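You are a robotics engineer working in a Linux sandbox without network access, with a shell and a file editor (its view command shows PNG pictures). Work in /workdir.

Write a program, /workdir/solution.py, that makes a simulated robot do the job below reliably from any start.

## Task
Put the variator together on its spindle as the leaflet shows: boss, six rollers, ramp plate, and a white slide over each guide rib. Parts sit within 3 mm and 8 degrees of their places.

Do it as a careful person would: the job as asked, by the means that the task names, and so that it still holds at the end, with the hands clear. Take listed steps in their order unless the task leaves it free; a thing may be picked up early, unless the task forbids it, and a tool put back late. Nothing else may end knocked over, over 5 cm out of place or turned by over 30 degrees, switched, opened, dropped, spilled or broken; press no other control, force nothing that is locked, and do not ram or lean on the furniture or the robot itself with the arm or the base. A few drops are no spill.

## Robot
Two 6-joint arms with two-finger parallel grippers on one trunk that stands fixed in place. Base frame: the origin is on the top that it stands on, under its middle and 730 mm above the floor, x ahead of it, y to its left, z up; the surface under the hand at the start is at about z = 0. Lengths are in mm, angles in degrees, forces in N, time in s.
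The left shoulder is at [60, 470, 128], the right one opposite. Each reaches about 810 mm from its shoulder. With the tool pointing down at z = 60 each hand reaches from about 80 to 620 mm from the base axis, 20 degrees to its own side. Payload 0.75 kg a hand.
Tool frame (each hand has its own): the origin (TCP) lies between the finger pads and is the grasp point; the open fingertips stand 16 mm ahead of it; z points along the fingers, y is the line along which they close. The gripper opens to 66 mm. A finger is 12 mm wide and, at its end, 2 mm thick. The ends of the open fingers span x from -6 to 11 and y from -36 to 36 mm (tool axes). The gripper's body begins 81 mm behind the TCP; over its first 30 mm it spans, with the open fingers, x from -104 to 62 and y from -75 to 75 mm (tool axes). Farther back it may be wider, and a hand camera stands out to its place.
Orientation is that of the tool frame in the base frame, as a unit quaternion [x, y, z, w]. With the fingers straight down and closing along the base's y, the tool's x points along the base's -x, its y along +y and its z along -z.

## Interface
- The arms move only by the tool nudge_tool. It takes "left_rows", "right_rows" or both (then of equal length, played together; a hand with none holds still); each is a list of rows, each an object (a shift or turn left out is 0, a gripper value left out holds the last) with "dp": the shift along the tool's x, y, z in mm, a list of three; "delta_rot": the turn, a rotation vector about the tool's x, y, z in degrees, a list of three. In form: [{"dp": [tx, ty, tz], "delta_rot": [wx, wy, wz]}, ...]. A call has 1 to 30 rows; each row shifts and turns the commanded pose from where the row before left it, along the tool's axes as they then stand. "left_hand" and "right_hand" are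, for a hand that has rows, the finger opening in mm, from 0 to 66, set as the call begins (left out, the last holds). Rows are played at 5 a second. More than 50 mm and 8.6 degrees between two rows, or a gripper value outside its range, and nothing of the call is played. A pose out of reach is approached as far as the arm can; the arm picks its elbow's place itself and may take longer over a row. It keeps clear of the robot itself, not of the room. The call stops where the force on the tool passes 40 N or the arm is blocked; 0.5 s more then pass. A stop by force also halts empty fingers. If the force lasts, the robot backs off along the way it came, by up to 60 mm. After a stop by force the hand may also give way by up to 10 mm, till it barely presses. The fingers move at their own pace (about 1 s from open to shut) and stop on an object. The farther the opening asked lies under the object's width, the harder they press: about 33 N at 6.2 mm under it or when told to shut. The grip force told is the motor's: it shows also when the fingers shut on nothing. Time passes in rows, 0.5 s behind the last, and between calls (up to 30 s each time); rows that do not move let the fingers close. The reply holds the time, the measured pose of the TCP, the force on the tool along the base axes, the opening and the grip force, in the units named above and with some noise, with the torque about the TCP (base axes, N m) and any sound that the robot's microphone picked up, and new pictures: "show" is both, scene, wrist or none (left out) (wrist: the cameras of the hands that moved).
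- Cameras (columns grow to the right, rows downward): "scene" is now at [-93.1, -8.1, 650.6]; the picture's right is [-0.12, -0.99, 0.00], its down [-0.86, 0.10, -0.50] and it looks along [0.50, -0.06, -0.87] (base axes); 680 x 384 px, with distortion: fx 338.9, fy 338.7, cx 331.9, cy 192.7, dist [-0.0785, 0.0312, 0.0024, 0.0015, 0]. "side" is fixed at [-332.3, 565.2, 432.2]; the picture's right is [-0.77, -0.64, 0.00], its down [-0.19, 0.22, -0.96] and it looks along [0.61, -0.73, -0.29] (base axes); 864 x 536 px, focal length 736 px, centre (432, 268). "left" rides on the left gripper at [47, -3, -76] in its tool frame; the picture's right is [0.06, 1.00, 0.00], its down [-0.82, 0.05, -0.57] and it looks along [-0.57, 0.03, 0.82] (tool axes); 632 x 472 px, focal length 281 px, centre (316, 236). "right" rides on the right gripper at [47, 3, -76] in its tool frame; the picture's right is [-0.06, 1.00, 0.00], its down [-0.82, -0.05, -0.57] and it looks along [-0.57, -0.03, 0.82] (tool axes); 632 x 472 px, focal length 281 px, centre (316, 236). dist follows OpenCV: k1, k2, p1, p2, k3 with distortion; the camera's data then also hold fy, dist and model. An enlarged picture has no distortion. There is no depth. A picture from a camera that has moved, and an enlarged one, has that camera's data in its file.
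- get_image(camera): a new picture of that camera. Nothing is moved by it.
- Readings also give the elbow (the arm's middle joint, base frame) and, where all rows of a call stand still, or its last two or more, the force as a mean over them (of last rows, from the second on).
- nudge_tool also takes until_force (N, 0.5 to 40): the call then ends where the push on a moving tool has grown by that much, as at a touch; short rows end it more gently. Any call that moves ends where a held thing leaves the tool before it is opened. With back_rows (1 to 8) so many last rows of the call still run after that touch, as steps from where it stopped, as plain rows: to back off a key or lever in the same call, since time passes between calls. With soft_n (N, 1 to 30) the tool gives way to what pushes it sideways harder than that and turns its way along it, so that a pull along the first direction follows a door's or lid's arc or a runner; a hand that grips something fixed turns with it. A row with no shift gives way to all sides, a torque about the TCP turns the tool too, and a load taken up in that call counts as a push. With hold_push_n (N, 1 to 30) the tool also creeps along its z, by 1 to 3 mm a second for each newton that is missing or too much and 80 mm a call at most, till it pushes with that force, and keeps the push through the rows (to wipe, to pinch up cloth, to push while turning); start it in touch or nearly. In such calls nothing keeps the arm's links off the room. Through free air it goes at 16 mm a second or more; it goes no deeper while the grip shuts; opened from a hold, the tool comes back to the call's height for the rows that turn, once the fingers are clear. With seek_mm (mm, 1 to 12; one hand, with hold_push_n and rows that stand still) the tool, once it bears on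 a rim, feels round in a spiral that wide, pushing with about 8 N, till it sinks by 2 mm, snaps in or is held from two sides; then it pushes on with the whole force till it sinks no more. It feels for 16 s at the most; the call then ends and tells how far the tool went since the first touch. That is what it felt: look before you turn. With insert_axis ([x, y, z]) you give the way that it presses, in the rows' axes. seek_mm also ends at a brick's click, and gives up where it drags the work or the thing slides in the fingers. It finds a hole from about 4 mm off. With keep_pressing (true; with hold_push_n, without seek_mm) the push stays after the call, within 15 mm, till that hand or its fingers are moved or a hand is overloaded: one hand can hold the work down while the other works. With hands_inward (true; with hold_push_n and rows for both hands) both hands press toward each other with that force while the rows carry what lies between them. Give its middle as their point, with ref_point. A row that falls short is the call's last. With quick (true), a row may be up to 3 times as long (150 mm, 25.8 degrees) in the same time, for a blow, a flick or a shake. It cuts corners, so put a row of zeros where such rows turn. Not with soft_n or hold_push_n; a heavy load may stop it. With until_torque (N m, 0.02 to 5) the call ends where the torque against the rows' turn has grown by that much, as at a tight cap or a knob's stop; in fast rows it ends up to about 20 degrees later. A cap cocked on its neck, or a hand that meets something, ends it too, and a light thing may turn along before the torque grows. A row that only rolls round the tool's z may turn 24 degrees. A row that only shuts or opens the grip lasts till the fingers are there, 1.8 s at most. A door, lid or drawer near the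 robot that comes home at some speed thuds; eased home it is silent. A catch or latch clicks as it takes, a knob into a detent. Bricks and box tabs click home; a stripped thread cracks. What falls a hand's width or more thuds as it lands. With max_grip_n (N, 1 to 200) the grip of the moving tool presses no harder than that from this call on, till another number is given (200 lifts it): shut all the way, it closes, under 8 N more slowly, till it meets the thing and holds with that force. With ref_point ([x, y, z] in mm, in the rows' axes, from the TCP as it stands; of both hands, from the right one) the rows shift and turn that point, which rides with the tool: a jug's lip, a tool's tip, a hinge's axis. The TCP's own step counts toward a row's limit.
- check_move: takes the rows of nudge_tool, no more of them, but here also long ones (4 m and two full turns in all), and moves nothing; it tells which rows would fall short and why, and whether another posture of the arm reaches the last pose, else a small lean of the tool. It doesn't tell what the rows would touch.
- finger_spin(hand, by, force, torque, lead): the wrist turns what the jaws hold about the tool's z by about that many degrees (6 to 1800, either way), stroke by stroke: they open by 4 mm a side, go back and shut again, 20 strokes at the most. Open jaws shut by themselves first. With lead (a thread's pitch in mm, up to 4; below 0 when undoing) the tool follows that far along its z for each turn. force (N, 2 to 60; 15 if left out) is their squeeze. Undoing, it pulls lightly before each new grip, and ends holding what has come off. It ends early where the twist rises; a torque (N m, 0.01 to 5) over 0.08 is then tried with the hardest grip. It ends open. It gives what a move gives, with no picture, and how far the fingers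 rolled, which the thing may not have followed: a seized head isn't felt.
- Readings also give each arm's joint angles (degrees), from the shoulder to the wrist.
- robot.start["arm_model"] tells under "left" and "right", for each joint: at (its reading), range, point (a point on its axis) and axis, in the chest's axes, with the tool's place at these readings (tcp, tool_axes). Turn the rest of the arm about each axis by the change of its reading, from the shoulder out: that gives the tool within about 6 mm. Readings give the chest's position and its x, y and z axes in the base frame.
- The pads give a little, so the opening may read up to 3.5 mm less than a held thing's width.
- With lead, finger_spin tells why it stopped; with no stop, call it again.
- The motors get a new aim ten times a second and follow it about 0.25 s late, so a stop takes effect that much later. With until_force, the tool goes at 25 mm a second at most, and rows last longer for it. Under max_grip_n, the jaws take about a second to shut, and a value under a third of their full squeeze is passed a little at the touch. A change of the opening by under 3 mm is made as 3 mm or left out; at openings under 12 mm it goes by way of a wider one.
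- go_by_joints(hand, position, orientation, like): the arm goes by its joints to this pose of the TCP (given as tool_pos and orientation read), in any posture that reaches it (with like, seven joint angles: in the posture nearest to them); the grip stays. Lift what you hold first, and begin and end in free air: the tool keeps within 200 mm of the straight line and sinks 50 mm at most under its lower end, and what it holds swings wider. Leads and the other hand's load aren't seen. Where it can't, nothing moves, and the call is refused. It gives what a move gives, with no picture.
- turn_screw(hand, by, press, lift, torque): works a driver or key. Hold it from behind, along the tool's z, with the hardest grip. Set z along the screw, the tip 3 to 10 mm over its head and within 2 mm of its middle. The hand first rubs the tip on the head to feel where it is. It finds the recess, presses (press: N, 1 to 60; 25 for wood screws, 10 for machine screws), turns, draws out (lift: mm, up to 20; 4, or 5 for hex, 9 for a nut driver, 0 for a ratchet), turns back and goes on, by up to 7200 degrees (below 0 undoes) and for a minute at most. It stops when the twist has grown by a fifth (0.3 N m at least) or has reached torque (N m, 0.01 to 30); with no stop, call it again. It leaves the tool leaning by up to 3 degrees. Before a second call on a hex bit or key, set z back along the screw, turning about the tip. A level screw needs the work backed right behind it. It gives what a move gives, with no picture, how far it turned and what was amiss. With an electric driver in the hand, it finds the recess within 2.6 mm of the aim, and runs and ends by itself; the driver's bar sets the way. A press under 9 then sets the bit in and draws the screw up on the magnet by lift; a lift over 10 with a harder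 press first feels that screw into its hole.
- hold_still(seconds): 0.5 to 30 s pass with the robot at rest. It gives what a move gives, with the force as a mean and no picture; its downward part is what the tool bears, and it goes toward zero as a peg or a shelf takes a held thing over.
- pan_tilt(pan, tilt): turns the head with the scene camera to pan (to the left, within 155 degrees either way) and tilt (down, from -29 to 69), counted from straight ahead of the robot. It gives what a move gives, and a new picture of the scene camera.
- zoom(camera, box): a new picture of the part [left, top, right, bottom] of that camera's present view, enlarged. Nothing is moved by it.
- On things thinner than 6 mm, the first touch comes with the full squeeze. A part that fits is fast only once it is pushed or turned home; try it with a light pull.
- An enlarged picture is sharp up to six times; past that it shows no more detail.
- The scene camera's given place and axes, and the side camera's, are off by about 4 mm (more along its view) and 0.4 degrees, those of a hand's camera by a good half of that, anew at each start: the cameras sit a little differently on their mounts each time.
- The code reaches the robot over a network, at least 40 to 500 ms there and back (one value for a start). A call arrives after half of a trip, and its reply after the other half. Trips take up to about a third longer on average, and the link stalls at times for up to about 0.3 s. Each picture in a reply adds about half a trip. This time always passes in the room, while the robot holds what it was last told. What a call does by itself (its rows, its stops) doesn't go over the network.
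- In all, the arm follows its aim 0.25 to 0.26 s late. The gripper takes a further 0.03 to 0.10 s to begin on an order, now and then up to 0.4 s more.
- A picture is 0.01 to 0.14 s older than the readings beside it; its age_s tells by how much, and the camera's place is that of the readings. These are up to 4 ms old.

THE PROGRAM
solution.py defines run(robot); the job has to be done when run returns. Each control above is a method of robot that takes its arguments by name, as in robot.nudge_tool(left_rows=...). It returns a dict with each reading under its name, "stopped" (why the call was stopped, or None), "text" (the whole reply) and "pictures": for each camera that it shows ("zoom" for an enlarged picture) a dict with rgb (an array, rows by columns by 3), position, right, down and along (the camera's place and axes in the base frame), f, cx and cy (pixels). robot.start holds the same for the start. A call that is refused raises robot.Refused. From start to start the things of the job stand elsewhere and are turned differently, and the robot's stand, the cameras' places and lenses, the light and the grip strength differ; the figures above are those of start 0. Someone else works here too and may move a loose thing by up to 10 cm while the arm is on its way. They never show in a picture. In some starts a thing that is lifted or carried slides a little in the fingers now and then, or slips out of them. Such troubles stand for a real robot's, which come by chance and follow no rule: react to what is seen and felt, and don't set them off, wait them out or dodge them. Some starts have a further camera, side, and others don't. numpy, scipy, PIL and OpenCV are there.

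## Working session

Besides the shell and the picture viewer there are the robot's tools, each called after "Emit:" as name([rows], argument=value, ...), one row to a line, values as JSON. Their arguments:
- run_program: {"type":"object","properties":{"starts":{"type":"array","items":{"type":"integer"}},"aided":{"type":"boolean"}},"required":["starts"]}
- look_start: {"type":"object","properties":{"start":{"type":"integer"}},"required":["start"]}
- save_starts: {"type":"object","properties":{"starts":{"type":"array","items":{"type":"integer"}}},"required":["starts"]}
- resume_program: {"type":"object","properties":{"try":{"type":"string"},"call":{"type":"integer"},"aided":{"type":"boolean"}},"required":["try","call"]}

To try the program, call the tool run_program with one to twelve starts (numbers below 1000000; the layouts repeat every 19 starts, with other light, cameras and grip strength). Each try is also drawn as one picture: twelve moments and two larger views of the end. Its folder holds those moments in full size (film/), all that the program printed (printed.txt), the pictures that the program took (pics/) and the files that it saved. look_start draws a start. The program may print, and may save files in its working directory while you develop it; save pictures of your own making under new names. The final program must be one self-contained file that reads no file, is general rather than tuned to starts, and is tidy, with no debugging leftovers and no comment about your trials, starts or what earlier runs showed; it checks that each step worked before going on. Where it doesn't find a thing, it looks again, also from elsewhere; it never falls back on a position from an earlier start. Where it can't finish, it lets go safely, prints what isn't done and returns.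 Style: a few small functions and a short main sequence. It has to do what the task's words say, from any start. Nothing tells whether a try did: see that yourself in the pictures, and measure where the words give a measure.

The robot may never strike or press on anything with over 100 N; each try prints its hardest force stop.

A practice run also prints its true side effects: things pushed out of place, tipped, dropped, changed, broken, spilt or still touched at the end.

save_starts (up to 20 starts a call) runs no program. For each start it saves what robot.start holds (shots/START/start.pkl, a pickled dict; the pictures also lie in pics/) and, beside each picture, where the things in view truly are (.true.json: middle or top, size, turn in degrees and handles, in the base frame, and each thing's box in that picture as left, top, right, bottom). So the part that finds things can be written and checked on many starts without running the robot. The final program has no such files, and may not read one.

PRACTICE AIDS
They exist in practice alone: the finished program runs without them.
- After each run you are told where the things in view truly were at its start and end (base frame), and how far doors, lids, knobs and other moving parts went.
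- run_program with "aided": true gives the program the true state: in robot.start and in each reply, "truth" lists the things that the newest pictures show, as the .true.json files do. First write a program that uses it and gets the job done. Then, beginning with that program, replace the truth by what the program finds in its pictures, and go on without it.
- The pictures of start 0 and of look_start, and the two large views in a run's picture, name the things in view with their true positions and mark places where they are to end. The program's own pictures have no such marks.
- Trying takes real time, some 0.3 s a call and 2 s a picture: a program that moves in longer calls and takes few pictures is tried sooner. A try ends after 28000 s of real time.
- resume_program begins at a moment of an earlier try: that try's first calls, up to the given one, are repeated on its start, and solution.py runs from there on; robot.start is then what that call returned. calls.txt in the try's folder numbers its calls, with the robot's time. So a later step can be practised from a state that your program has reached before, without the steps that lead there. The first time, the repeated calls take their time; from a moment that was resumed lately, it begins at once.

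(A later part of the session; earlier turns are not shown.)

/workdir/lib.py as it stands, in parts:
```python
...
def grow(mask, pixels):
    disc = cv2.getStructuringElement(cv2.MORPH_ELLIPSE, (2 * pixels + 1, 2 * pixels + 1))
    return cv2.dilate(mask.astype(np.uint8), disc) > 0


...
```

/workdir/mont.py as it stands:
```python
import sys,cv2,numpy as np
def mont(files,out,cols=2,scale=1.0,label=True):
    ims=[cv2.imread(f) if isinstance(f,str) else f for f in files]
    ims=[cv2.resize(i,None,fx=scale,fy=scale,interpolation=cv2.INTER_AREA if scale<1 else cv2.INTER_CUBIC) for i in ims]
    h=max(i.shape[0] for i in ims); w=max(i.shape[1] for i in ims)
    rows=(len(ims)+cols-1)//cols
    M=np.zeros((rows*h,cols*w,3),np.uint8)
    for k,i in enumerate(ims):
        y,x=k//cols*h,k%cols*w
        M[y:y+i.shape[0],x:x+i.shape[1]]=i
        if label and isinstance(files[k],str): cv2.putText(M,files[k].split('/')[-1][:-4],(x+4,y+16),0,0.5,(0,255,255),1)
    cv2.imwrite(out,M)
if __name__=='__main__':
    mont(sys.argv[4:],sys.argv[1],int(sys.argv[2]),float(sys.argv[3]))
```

View /workdir/runs/055_start1007/film.png

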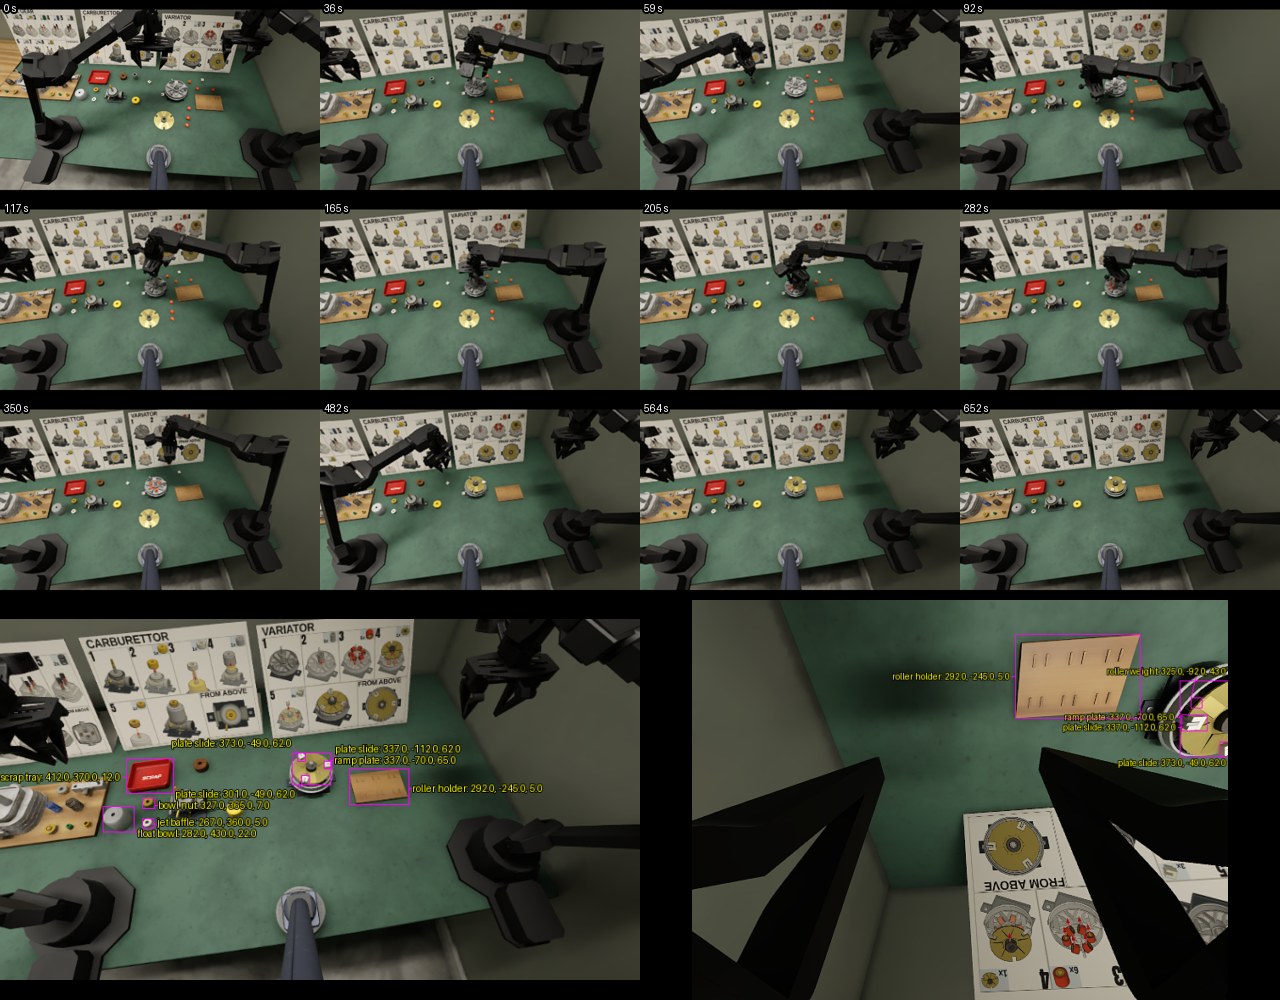

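Emit:
run_program(starts=[1008,1009,1010,1011,1012,1013,1014,1015,1016,1017,1018,1019])

```text
start 1008: the program ran to its end; ended at 647 s after 436 calls; force stops 0; side effects: none; picture: runs/056_start1008/film.png
truly, at the start (base frame, mm): variator boss middle [444.0, 33.0, 19.0], turned 123.0 degrees; ramp plate middle [429.0, -413.0, 7.0], turned -131.0 degrees; roller weight middle [321.0, -430.0, 9.0], turned 3.0 degrees; roller weight middle [205.0, -337.0, 17.0], turned 92.0 degrees; roller weight middle [259.0, -221.0, 17.0], turned 106.0 degrees; roller weight middle [398.0, -297.0, 7.0], turned -143.0 degrees; roller weight middle [437.0, -181.0, 9.0], turned -141.0 degrees; roller weight middle [272.0, -59.0, 9.0], turned -64.0 degrees; plate slide middle [181.0, -70.0, 8.0], turned -23.0 degrees; plate slide middle [231.0, -150.0, 8.0], turned 33.0 degrees; plate slide middle [438.0, -59.0, 8.0], turned -151.0 degrees; float bowl middle [282.0, 380.0, 22.0], turned -90.0 degrees; rocker carrier middle [395.0, 482.0, 21.0], turned -90.0 degrees; roller holder middle [245.0, -285.0, 5.0], turned -91.0 degrees; lapped cylinder head middle [341.0, 666.0, 76.0], turned -90.0 degrees; bowl nut middle [327.0, 315.0, 7.0], turned -90.0 degrees
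truly, at the end (base frame, mm): variator boss middle [337.0, -120.0, 39.0], turned -45.0 degrees; ramp plate middle [337.0, -120.0, 65.0], turned -90.0 degrees; roller weight middle [324.0, -143.0, 43.0], turned 60.0 degrees; roller weight middle [324.0, -98.0, 43.0], turned 120.0 degrees; roller weight middle [312.0, -120.0, 43.0], turned 180.0 degrees; roller weight middle [349.0, -98.0, 43.0], turned 60.0 degrees; roller weight middle [364.0, -120.0, 43.0], turned 180.0 degrees; roller weight middle [350.0, -142.0, 43.0], turned -60.0 degrees; plate slide middle [301.0, -99.0, 62.0], turned 149.0 degrees; plate slide middle [373.0, -99.0, 62.0], turned 30.0 degrees; plate slide middle [337.0, -162.0, 62.0], turned -90.0 degrees; float bowl middle [282.0, 380.0, 22.0], turned -90.0 degrees; jet baffle middle [267.0, 310.0, 5.0], turned -90.0 degrees; bowl nut middle [327.0, 315.0, 7.0], turned -90.0 degrees; roller holder middle [245.0, -285.0, 5.0], turned -91.0 degrees; rocker carrier middle [395.0, 482.0, 21.0], turned -90.0 degrees

start 1009: the program ran to its end; ended at 809 s after 446 calls; force stops 0; side effects: none; picture: runs/056_start1009/film.png
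truly, at the start (base frame, mm): variator boss middle [374.0, -209.0, 19.0], turned 41.0 degrees; ramp plate middle [174.0, -210.0, 7.0], turned -173.0 degrees; roller weight middle [264.0, -23.0, 9.0], turned 132.0 degrees; roller weight middle [232.0, 55.0, 9.0], turned 81.0 degrees; roller weight middle [428.0, -70.0, 9.0], turned 94.0 degrees; roller weight middle [432.0, -153.0, 9.0], turned 136.0 degrees; roller weight middle [425.0, -20.0, 9.0], turned -75.0 degrees; roller weight middle [390.0, -282.0, 9.0], turned 129.0 degrees; plate slide middle [439.0, 28.0, 8.0], turned -155.0 degrees; plate slide middle [367.0, 57.0, 8.0], turned -116.0 degrees; plate slide middle [331.0, 58.0, 8.0], turned -40.0 degrees; new float middle [272.0, 135.0, 11.0], turned -90.0 degrees; roller holder middle [292.0, -245.0, 5.0], turned -90.0 degrees; cracked float middle [427.0, 230.0, 11.0], turned -90.0 degrees; leaflet middle [621.0, 260.0, 133.0], turned -90.0 degrees; leaflet middle [614.0, -214.0, 133.0], turned -89.0 degrees
truly, at the end (base frame, mm): variator boss middle [337.0, -70.0, 39.0], turned 159.0 degrees; ramp plate middle [337.0, -70.0, 65.0], turned -91.0 degrees; roller weight middle [364.0, -70.0, 43.0], turned 180.0 degrees; roller weight middle [350.0, -92.0, 43.0], turned -58.0 degrees; roller weight middle [325.0, -92.0, 43.0], turned -120.0 degrees; roller weight middle [324.0, -48.0, 43.0], turned 120.0 degrees; roller weight middle [311.0, -70.0, 43.0], turned 179.0 degrees; roller weight middle [351.0, -47.0, 43.0], turned 60.0 degrees; plate slide middle [301.0, -49.0, 62.0], turned 150.0 degrees; plate slide middle [373.0, -50.0, 62.0], turned 30.0 degrees; plate slide middle [337.0, -112.0, 62.0], turned -90.0 degrees; float bowl middle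 [282.0, 430.0, 22.0], turned -90.0 degrees; jet baffle middle [267.0, 360.0, 5.0], turned -90.0 degrees; bowl nut middle [327.0, 365.0, 7.0], turned -90.0 degrees; scrap tray middle [412.0, 370.0, 12.0], turned -90.0 degrees; roller holder middle [292.0, -245.0, 5.0], turned -90.0 degrees

start 1010: the program ran to its end; ended at 737 s after 515 calls; force stops 0; side effects: none; picture: runs/056_start1010/film.png
truly, at the start (base frame, mm): variator boss middle [115.0, -166.0, 19.0], turned 86.0 degrees; ramp plate middle [404.0, -287.0, 7.0], turned -84.0 degrees; roller weight middle [460.0, -125.0, 9.0], turned 24.0 degrees; roller weight middle [421.0, -111.0, 9.0], turned -12.0 degrees; roller weight middle [319.0, 43.0, 9.0], turned -28.0 degrees; roller weight middle [254.0, -18.0, 9.0], turned 1.0 degrees; roller weight middle [188.0, -164.0, 9.0], turned 73.0 degrees; roller weight middle [425.0, -30.0, 9.0], turned -103.0 degrees; plate slide middle [371.0, -179.0, 8.0], turned -67.0 degrees; plate slide middle [478.0, -192.0, 8.0], turned -162.0 degrees; plate slide middle [376.0, 61.0, 8.0], turned 25.0 degrees; roller holder middle [292.0, -245.0, 5.0], turned -90.0 degrees; new float middle [272.0, 135.0, 11.0], turned -90.0 degrees; cracked float middle [427.0, 230.0, 11.0], turned -90.0 degrees; leaflet middle [614.0, -213.0, 133.0], turned -94.0 degrees; leaflet middle [621.0, 260.0, 133.0], turned -90.0 degrees
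truly, at the end (base frame, mm): variator boss middle [337.0, -70.0, 39.0], turned 15.0 degrees; ramp plate middle [337.0, -70.0, 65.0], turned 29.0 degrees; roller weight middle [350.0, -91.0, 43.0], turned -60.0 degrees; roller weight middle [312.0, -69.0, 43.0], turned 0.0 degrees; roller weight middle [323.0, -47.0, 43.0], turned -60.0 degrees; roller weight middle [350.0, -48.0, 43.0], turned -120.0 degrees; roller weight middle [363.0, -70.0, 43.0], turned 0.0 degrees; roller weight middle [325.0, -92.0, 43.0], turned 60.0 degrees; plate slide middle [337.0, -112.0, 62.0], turned -90.0 degrees; plate slide middle [301.0, -49.0, 62.0], turned 150.0 degrees; plate slide middle [373.0, -49.0, 62.0], turned 30.0 degrees; float bowl middle [282.0, 430.0, 22.0], turned -90.0 degrees; jet baffle middle [267.0, 360.0, 5.0], turned -90.0 degrees; bowl nut middle [327.0, 365.0, 7.0], turned -90.0 degrees; scrap tray middle [412.0, 370.0, 12.0], turned -90.0 degrees; roller holder middle [292.0, -245.0, 5.0], turned -90.0 degrees

start 1011: the program ran to its end; ended at 833 s after 500 calls; force stops 0; side effects: none; picture: runs/056_start1011/film.png
truly, at the start (base frame, mm): variator boss middle [226.0, 56.0, 19.0], turned 77.0 degrees; ramp plate middle [419.0, -219.0, 7.0], turned -9.0 degrees; roller weight middle [261.0, -20.0, 9.0], turned -49.0 degrees; roller weight middle [445.0, 6.0, 9.0], turned 50.0 degrees; roller weight middle [422.0, -115.0, 9.0], turned 135.0 degrees; roller weight middle [383.0, -140.0, 9.0], turned 178.0 degrees; roller weight middle [450.0, -49.0, 9.0], turned -17.0 degrees; roller weight middle [162.0, -374.0, 9.0], turned -105.0 degrees; plate slide middle [159.0, -52.0, 8.0], turned -19.0 degrees; plate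 slide middle [154.0, -116.0, 8.0], turned -130.0 degrees; plate slide middle [377.0, 143.0, 8.0], turned 7.0 degrees; new float middle [272.0, 135.0, 11.0], turned -90.0 degrees; roller holder middle [292.0, -245.0, 5.0], turned -90.0 degrees; cracked float middle [427.0, 230.0, 11.0], turned -90.0 degrees; bowl nut middle [327.0, 365.0, 7.0], turned -90.0 degrees; jet baffle middle [267.0, 360.0, 5.0], turned -90.0 degrees
truly, at the end (base frame, mm): variator boss middle [337.0, -70.0, 39.0], turned -132.0 degrees; ramp plate middle [337.0, -70.0, 65.0], turned 30.0 degrees; roller weight middle [362.0, -70.0, 43.0], turned 0.0 degrees; roller weight middle [324.0, -49.0, 43.0], turned -60.0 degrees; roller weight middle [325.0, -92.0, 43.0], turned 60.0 degrees; roller weight middle [312.0, -70.0, 43.0], turned 0.0 degrees; roller weight middle [350.0, -91.0, 43.0], turned -60.0 degrees; roller weight middle [350.0, -47.0, 43.0], turned -121.0 degrees; plate slide middle [373.0, -49.0, 62.0], turned 30.0 degrees; plate slide middle [337.0, -112.0, 62.0], turned -90.0 degrees; plate slide middle [301.0, -49.0, 62.0], turned 150.0 degrees; float bowl middle [282.0, 430.0, 22.0], turned -90.0 degrees; jet baffle middle [267.0, 360.0, 5.0], turned -90.0 degrees; bowl nut middle [327.0, 365.0, 7.0], turned -90.0 degrees; scrap tray middle [412.0, 370.0, 12.0], turned -90.0 degrees; roller holder middle [292.0, -245.0, 5.0], turned -90.0 degrees

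start 1012: the program ran to its end; ended at 555 s after 390 calls; force stops 0; side effects: none; picture: runs/056_start1012/film.png
truly, at the start (base frame, mm): variator boss middle [243.0, 24.0, 19.0], turned 25.0 degrees; ramp plate middle [373.0, -273.0, 7.0], turned -10.0 degrees; roller weight middle [170.0, -125.0, 9.0], turned 168.0 degrees; roller weight middle [175.0, -338.0, 9.0], turned -138.0 degrees; roller weight middle [259.0, -290.0, 17.0], turned 96.0 degrees; roller weight middle [320.0, -337.0, 9.0], turned 150.0 degrees; roller weight middle [200.0, -81.0, 9.0], turned 41.0 degrees; roller weight middle [376.0, -90.0, 9.0], turned -37.0 degrees; plate slide middle [165.0, -186.0, 8.0], turned -137.0 degrees; plate slide middle [293.0, 89.0, 8.0], turned 99.0 degrees; plate slide middle [359.0, -155.0, 8.0], turned 18.0 degrees; rocker carrier middle [345.0, 532.0, 21.0], turned -90.0 degrees; scrap tray middle [362.0, 370.0, 12.0], turned -90.0 degrees; float bowl middle [232.0, 430.0, 22.0], turned -90.0 degrees; bowl nut middle [277.0, 365.0, 7.0], turned -90.0 degrees; jet baffle middle [217.0, 360.0, 5.0], turned -90.0 degrees
truly, at the end (base frame, mm): variator boss middle [287.0, -70.0, 39.0], turned -111.0 degrees; ramp plate middle [287.0, -70.0, 65.0], turned -89.0 degrees; roller weight middle [312.0, -70.0, 43.0], turned 180.0 degrees; roller weight middle [261.0, -70.0, 43.0], turned -1.0 degrees; roller weight middle [300.0, -48.0, 43.0], turned 60.0 degrees; roller weight middle [300.0, -92.0, 43.0], turned 120.0 degrees; roller weight middle [274.0, -48.0, 43.0], turned 120.0 degrees; roller weight middle [274.0, -92.0, 43.0], turned -121.0 degrees; plate slide middle [287.0, -112.0, 62.0], turned -90.0 degrees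; plate slide middle [251.0, -49.0, 62.0], turned 150.0 degrees; plate slide middle [323.0, -49.0, 62.0], turned 30.0 degrees; float bowl middle [232.0, 430.0, 22.0], turned -90.0 degrees; bowl nut middle [277.0, 365.0, 7.0], turned -90.0 degrees; jet baffle middle [217.0, 360.0, 5.0], turned -90.0 degrees; scrap tray middle [362.0, 370.0, 12.0], turned -90.0 degrees; rocker carrier middle [345.0, 532.0, 21.0], turned -90.0 degrees
Setback: the roller is not where it was

start 1013: the program ran to its end; ended at 704 s after 487 calls; force stops 0; side effects: none; picture: runs/056_start1013/film.png
truly, at the start (base frame, mm): variator boss middle [139.0, -248.0, 19.0], turned -97.0 degrees; ramp plate middle [371.0, -290.0, 7.0], turned 11.0 degrees; roller weight middle [131.0, -308.0, 9.0], turned -127.0 degrees; roller weight middle [358.0, 98.0, 9.0], turned 132.0 degrees; roller weight middle [327.0, -152.0, 9.0], turned 35.0 degrees; roller weight middle [325.0, 55.0, 9.0], turned 70.0 degrees; roller weight middle [161.0, -119.0, 9.0], turned -51.0 degrees; roller weight middle [347.0, 3.0, 9.0], turned 50.0 degrees; plate slide middle [276.0, 40.0, 8.0], turned 176.0 degrees; plate slide middle [311.0, 192.0, 8.0], turned -161.0 degrees; plate slide middle [372.0, -124.0, 8.0], turned -46.0 degrees; rocker carrier middle [345.0, 532.0, 21.0], turned -90.0 degrees; scrap tray middle [362.0, 370.0, 12.0], turned -90.0 degrees; float bowl middle [232.0, 430.0, 22.0], turned -90.0 degrees; bowl nut middle [277.0, 365.0, 7.0], turned -90.0 degrees; jet baffle middle [217.0, 360.0, 5.0], turned -90.0 degrees
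truly, at the end (base frame, mm): variator boss middle [287.0, -70.0, 39.0], turned -172.0 degrees; ramp plate middle [287.0, -70.0, 65.0], turned 30.0 degrees; roller weight middle [300.0, -48.0, 43.0], turned 60.0 degrees; roller weight middle [274.0, -93.0, 43.0], turned -120.0 degrees; roller weight middle [262.0, -70.0, 43.0], turned 0.0 degrees; roller weight middle [312.0, -70.0, 43.0], turned 0.0 degrees; plate slide middle [323.0, -49.0, 62.0], turned 29.0 degrees; plate slide middle [251.0, -49.0, 62.0], turned 150.0 degrees; plate slide middle [287.0, -112.0, 62.0], turned -90.0 degrees; float bowl middle [232.0, 430.0, 22.0], turned -90.0 degrees; bowl nut middle [277.0, 365.0, 7.0], turned -90.0 degrees; jet baffle middle [217.0, 360.0, 5.0], turned -90.0 degrees; scrap tray middle [362.0, 370.0, 12.0], turned -90.0 degrees; rocker carrier middle [345.0, 532.0, 21.0], turned -90.0 degrees; roller holder middle [242.0, -245.0, 5.0], turned -90.0 degrees; cracked float middle [377.0, 230.0, 11.0], turned -90.0 degrees
Setback: the roller is not where it was

start 1014: the program ran to its end; ended at 665 s after 468 calls; force stops 0; side effects: none; picture: runs/056_start1014/film.png
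truly, at the start (base frame, mm): variator boss middle [236.0, 80.0, 19.0], turned -171.0 degrees; ramp plate middle [381.0, -54.0, 7.0], turned 92.0 degrees; roller weight middle [340.0, -378.0, 9.0], turned -13.0 degrees; roller weight middle [380.0, -173.0, 7.0], turned 144.0 degrees; roller weight middle [131.0, -79.0, 9.0], turned 131.0 degrees; roller weight middle [428.0, -184.0, 9.0], turned 23.0 degrees; roller weight middle [363.0, -191.0, 7.0], turned -94.0 degrees; roller weight middle [29.0, -230.0, 9.0], turned 166.0 degrees; plate slide middle [83.0, -174.0, 8.0], turned 131.0 degrees; plate slide middle [165.0, -214.0, 8.0], turned 47.0 degrees; plate slide middle [170.0, -79.0, 8.0], turned -22.0 degrees; rocker carrier middle [345.0, 532.0, 21.0], turned -90.0 degrees; scrap tray middle [362.0, 370.0, 12.0], turned -90.0 degrees; float bowl middle [232.0, 430.0, 22.0], turned -90.0 degrees; bowl nut middle [277.0, 365.0, 7.0], turned -90.0 degrees; leaflet middle [571.0, 260.0, 133.0], turned -90.0 degrees
truly, at the end (base frame, mm): variator boss middle [287.0, -70.0, 39.0], turned 34.0 degrees; ramp plate middle [287.0, -70.0, 65.0], turned -90.0 degrees; roller weight middle [275.0, -92.0, 43.0], turned 60.0 degrees; roller weight middle [312.0, -70.0, 43.0], turned -179.0 degrees; roller weight middle [274.0, -48.0, 43.0], turned -61.0 degrees; roller weight middle [300.0, -91.0, 43.0], turned 120.0 degrees; plate slide middle [251.0, -49.0, 62.0], turned 151.0 degrees; plate slide middle [323.0, -49.0, 62.0], turned 30.0 degrees; plate slide middle [287.0, -112.0, 62.0], turned -90.0 degrees; float bowl middle [232.0, 430.0, 22.0], turned -90.0 degrees; bowl nut middle [277.0, 365.0, 7.0], turned -90.0 degrees; jet baffle middle [217.0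, 360.0, 5.0], turned -90.0 degrees; scrap tray middle [362.0, 370.0, 12.0], turned -90.0 degrees; rocker carrier middle [345.0, 532.0, 21.0], turned -90.0 degrees; roller holder middle [242.0, -245.0, 5.0], turned -90.0 degrees; cracked float middle [377.0, 230.0, 11.0], turned -90.0 degrees

start 1015: the program ran to its end; ended at 972 s after 677 calls; force stops 0; side effects: none; picture: runs/056_start1015/film.png
truly, at the start (base frame, mm): variator boss middle [209.0, -87.0, 19.0], turned -76.0 degrees; ramp plate middle [424.0, -298.0, 7.0], turned 136.0 degrees; roller weight middle [417.0, -90.0, 9.0], turned -117.0 degrees; roller weight middle [402.0, 46.0, 9.0], turned 102.0 degrees; roller weight middle [227.0, -28.0, 9.0], turned 132.0 degrees; roller weight middle [460.0, -114.0, 9.0], turned -178.0 degrees; roller weight middle [459.0, -64.0, 9.0], turned 150.0 degrees; roller weight middle [163.0, -164.0, 9.0], turned 48.0 degrees; plate slide middle [402.0, -163.0, 8.0], turned -16.0 degrees; plate slide middle [327.0, 106.0, 8.0], turned -123.0 degrees; plate slide middle [343.0, 53.0, 8.0], turned 145.0 degrees; roller holder middle [292.0, -245.0, 5.0], turned -90.0 degrees; new float middle [272.0, 135.0, 11.0], turned -90.0 degrees; leaflet middle [620.0, -215.0, 133.0], turned -87.0 degrees; cracked float middle [427.0, 230.0, 11.0], turned -90.0 degrees; jet baffle middle [267.0, 360.0, 5.0], turned -90.0 degrees
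truly, at the end (base frame, mm): variator boss middle [337.0, -70.0, 39.0], turned 135.0 degrees; ramp plate middle [337.0, -70.0, 65.0], turned -90.0 degrees; roller weight middle [324.0, -91.0, 43.0], turned -120.0 degrees; roller weight middle [311.0, -70.0, 43.0], turned -180.0 degrees; roller weight middle [363.0, -70.0, 43.0], turned -179.0 degrees; roller weight middle [350.0, -49.0, 43.0], turned 60.0 degrees; roller weight middle [349.0, -92.0, 43.0], turned -61.0 degrees; roller weight middle [325.0, -48.0, 43.0], turned 120.0 degrees; plate slide middle [337.0, -111.0, 62.0], turned -90.0 degrees; plate slide middle [373.0, -49.0, 62.0], turned 30.0 degrees; plate slide middle [301.0, -49.0, 62.0], turned 150.0 degrees; float bowl middle [282.0, 430.0, 22.0], turned -90.0 degrees; jet baffle middle [267.0, 360.0, 5.0], turned -90.0 degrees; bowl nut middle [327.0, 365.0, 7.0], turned -90.0 degrees; scrap tray middle [412.0, 370.0, 12.0], turned -90.0 degrees; roller holder middle [292.0, -245.0, 5.0], turned -90.0 degrees
Setback: the slide does not go in

start 1016: the program ran to its end; ended at 737 s after 491 calls; force stops 0; side effects: none; picture: runs/056_start1016/film.png
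truly, at the start (base frame, mm): variator boss middle [243.0, 62.0, 19.0], turned -86.0 degrees; ramp plate middle [449.0, -220.0, 7.0], turned -83.0 degrees; roller weight middle [181.0, -334.0, 9.0], turned -74.0 degrees; roller weight middle [237.0, -12.0, 9.0], turned -24.0 degrees; roller weight middle [343.0, -356.0, 9.0], turned 108.0 degrees; roller weight middle [166.0, -196.0, 9.0], turned -24.0 degrees; roller weight middle [336.0, 88.0, 9.0], turned 0.0 degrees; roller weight middle [503.0, -300.0, 9.0], turned -3.0 degrees; plate slide middle [444.0, 43.0, 8.0], turned 18.0 degrees; plate slide middle [446.0, 6.0, 8.0], turned -58.0 degrees; plate slide middle [221.0, -149.0, 8.0], turned -100.0 degrees; roller holder middle [292.0, -245.0, 5.0], turned -90.0 degrees; new float middle [272.0, 135.0, 11.0], turned -90.0 degrees; leaflet middle [631.0, -202.0, 133.0], turned -89.0 degrees; cracked float middle [427.0, 230.0, 11.0], turned -90.0 degrees; jet baffle middle [267.0, 360.0, 5.0], turned -90.0 degrees
truly, at the end (base frame, mm): variator boss middle [337.0, -70.0, 39.0], turned 3.0 degrees; ramp plate middle [337.0, -71.0, 65.0], turned 31.0 degrees; roller weight middle [311.0, -70.0, 43.0], turned -1.0 degrees; roller weight middle [363.0, -70.0, 43.0], turned 0.0 degrees; roller weight middle [350.0, -48.0, 43.0], turned -120.0 degrees; roller weight middle [324.0, -49.0, 43.0], turned 119.0 degrees; roller weight middle [350.0, -92.0, 43.0], turned 120.0 degrees; roller weight middle [324.0, -92.0, 43.0], turned -119.0 degrees; plate slide middle [301.0, -49.0, 62.0], turned 150.0 degrees; plate slide middle [373.0, -49.0, 62.0], turned 30.0 degrees; plate slide middle [337.0, -112.0, 62.0], turned -89.0 degrees; float bowl middle [282.0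, 430.0, 22.0], turned -90.0 degrees; jet baffle middle [267.0, 360.0, 5.0], turned -90.0 degrees; bowl nut middle [327.0, 365.0, 7.0], turned -90.0 degrees; scrap tray middle [412.0, 370.0, 12.0], turned -90.0 degrees; roller holder middle [292.0, -245.0, 5.0], turned -90.0 degrees
Setback: the roller is not where it was

start 1017: the program ran to its end; ended at 707 s after 489 calls; force stops 0; side effects: none; picture: runs/056_start1017/film.png
truly, at the start (base frame, mm): variator boss middle [180.0, -128.0, 19.0], turned -97.0 degrees; ramp plate middle [441.0, -357.0, 7.0], turned 107.0 degrees; roller weight middle [322.0, 31.0, 9.0], turned -162.0 degrees; roller weight middle [482.0, -162.0, 9.0], turned -14.0 degrees; roller weight middle [480.0, 15.0, 9.0], turned 100.0 degrees; roller weight middle [240.0, 8.0, 9.0], turned -124.0 degrees; roller weight middle [181.0, 51.0, 9.0], turned 45.0 degrees; roller weight middle [487.0, -71.0, 9.0], turned -17.0 degrees; plate slide middle [205.0, -89.0, 8.0], turned -119.0 degrees; plate slide middle [439.0, -37.0, 8.0], turned -3.0 degrees; plate slide middle [407.0, -26.0, 8.0], turned 90.0 degrees; roller holder middle [292.0, -245.0, 5.0], turned -90.0 degrees; new float middle [272.0, 135.0, 11.0], turned -90.0 degrees; leaflet middle [621.0, -190.0, 133.0], turned -90.0 degrees; cracked float middle [427.0, 230.0, 11.0], turned -90.0 degrees; jet baffle middle [267.0, 360.0, 5.0], turned -90.0 degrees
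truly, at the end (base frame, mm): variator boss middle [337.0, -70.0, 39.0], turned 116.0 degrees; ramp plate middle [337.0, -70.0, 65.0], turned 150.0 degrees; roller weight middle [325.0, -48.0, 43.0], turned 122.0 degrees; roller weight middle [349.0, -92.0, 43.0], turned 120.0 degrees; roller weight middle [324.0, -93.0, 43.0], turned 60.0 degrees; roller weight middle [362.0, -70.0, 43.0], turned 180.0 degrees; roller weight middle [350.0, -49.0, 43.0], turned -120.0 degrees; roller weight middle [312.0, -70.0, 43.0], turned 180.0 degrees; plate slide middle [301.0, -49.0, 62.0], turned 150.0 degrees; plate slide middle [373.0, -49.0, 62.0], turned 29.0 degrees; plate slide middle [337.0, -112.0, 62.0], turned -90.0 degrees; float bowl middle [282.0, 430.0, 22.0], turned -90.0 degrees; jet baffle middle [267.0, 360.0, 5.0], turned -90.0 degrees; bowl nut middle [327.0, 365.0, 7.0], turned -90.0 degrees; scrap tray middle [412.0, 370.0, 12.0], turned -90.0 degrees; roller holder middle [292.0, -245.0, 5.0], turned -90.0 degrees
Setback: the fingers have not closed on the ramp plate

start 1018: the program ran to its end; ended at 709 s after 493 calls; force stops 0; side effects: none; picture: runs/056_start1018/film.png
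truly, at the start (base frame, mm): variator boss middle [396.0, 4.0, 19.0], turned 52.0 degrees; ramp plate middle [438.0, -277.0, 7.0], turned 103.0 degrees; roller weight middle [196.0, 102.0, 9.0], turned -82.0 degrees; roller weight middle [413.0, -137.0, 9.0], turned -129.0 degrees; roller weight middle [482.0, -57.0, 9.0], turned 138.0 degrees; roller weight middle [148.0, -104.0, 9.0], turned 112.0 degrees; roller weight middle [213.0, 41.0, 9.0], turned -108.0 degrees; roller weight middle [455.0, -146.0, 9.0], turned -100.0 degrees; plate slide middle [455.0, 101.0, 8.0], turned 175.0 degrees; plate slide middle [406.0, 116.0, 8.0], turned -2.0 degrees; plate slide middle [268.0, 7.0, 8.0], turned 170.0 degrees; new float middle [272.0, 135.0, 11.0], turned -90.0 degrees; cracked float middle [427.0, 230.0, 11.0], turned -90.0 degrees; roller holder middle [292.0, -245.0, 5.0], turned -90.0 degrees; leaflet middle [626.0, -179.0, 133.0], turned -92.0 degrees; bowl nut middle [327.0, 365.0, 7.0], turned -90.0 degrees
truly, at the end (base frame, mm): variator boss middle [337.0, -70.0, 39.0], turned 66.0 degrees; ramp plate middle [337.0, -70.0, 65.0], turned 150.0 degrees; roller weight middle [349.0, -92.0, 43.0], turned 121.0 degrees; roller weight middle [349.0, -48.0, 43.0], turned -120.0 degrees; roller weight middle [312.0, -69.0, 43.0], turned 0.0 degrees; roller weight middle [362.0, -70.0, 43.0], turned 1.0 degrees; roller weight middle [325.0, -48.0, 43.0], turned -60.0 degrees; roller weight middle [324.0, -91.0, 43.0], turned 60.0 degrees; plate slide middle [301.0, -49.0, 62.0], turned 151.0 degrees; plate slide middle [337.0, -112.0, 62.0], turned -90.0 degrees; plate slide middle [373.0, -49.0, 62.0], turned 30.0 degrees; float bowl middle [282.0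, 430.0, 22.0], turned -90.0 degrees; jet baffle middle [267.0, 360.0, 5.0], turned -90.0 degrees; bowl nut middle [327.0, 365.0, 7.0], turned -90.0 degrees; scrap tray middle [412.0, 370.0, 12.0], turned -90.0 degrees; roller holder middle [292.0, -245.0, 5.0], turned -90.0 degrees
Setback: the roller is not where it was

start 1019: the program ran to its end; ended at 703 s after 483 calls; force stops 0; side effects: none; picture: runs/056_start1019/film.png
truly, at the start (base frame, mm): variator boss middle [407.0, -94.0, 19.0], turned -109.0 degrees; ramp plate middle [386.0, -246.0, 7.0], turned 103.0 degrees; roller weight middle [336.0, 28.0, 9.0], turned 78.0 degrees; roller weight middle [358.0, -401.0, 7.0], turned -167.0 degrees; roller weight middle [213.0, -82.0, 9.0], turned -73.0 degrees; roller weight middle [366.0, -150.0, 9.0], turned 139.0 degrees; roller weight middle [113.0, 25.0, 9.0], turned -162.0 degrees; roller weight middle [117.0, -327.0, 9.0], turned -67.0 degrees; plate slide middle [327.0, 123.0, 8.0], turned -161.0 degrees; plate slide middle [136.0, -242.0, 8.0], turned 136.0 degrees; plate slide middle [172.0, -52.0, 8.0], turned 171.0 degrees; new float middle [222.0, 135.0, 11.0], turned -90.0 degrees; cracked float middle [377.0, 230.0, 11.0], turned -90.0 degrees; roller holder middle [242.0, -245.0, 5.0], turned -90.0 degrees; leaflet middle [567.0, -237.0, 133.0], turned -91.0 degrees; leaflet middle [571.0, 260.0, 133.0], turned -90.0 degrees
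truly, at the end (base frame, mm): variator boss middle [287.0, -70.0, 39.0], turned 149.0 degrees; ramp plate middle [287.0, -70.0, 65.0], turned 151.0 degrees; roller weight middle [274.0, -48.0, 43.0], turned -59.0 degrees; roller weight middle [274.0, -93.0, 43.0], turned -121.0 degrees; roller weight middle [262.0, -70.0, 43.0], turned -179.0 degrees; roller weight middle [300.0, -92.0, 43.0], turned -59.0 degrees; roller weight middle [312.0, -70.0, 43.0], turned 180.0 degrees; roller weight middle [301.0, -48.0, 43.0], turned -120.0 degrees; plate slide middle [251.0, -49.0, 62.0], turned 150.0 degrees; plate slide middle [287.0, -111.0, 62.0], turned -90.0 degrees; plate slide middle [323.0, -49.0, 62.0], turned 30.0 degrees; float bowl middle [232.0, 430.0, 22.0], turned -90.0 degrees; bowl nut middle [277.0, 365.0, 7.0], turned -90.0 degrees; jet baffle middle [217.0, 360.0, 5.0], turned -90.0 degrees; scrap tray middle [362.0, 370.0, 12.0], turned -90.0 degrees; rocker carrier middle [345.0, 532.0, 21.0], turned -90.0 degrees
```

```bash
cd /workdir && cat > rollerpics.py <<'EOF'
import sys,glob,cv2,numpy as np
from lib import *
out=[]
for d in sys.argv[1:]:
    rows=[]
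    for f in sorted(glob.glob(d+'/pics/*_zoom.png')):
        im=cv2.imread(f)
        if im.shape[1]/im.shape[0]>1.5: continue
        b,g,r=[im[...,k].astype(float)+8 for k in range(3)]
        m=(r/g>1.6)&(r/b>2.2)&(r>70)
        n,_,st,_=cv2.connectedComponentsWithStats(grow(m,2).astype(np.uint8))
        k=(st[1:,4]>400).sum()
        if k>=5: rows.append(f)
    out+=rows[-2:]
print(*out)
EOF
python3 mont.py v/m.png 4 0.65 $(python3 rollerpics.py runs/056_start1013 runs/056_start1014)
```

```text
(no output)
```

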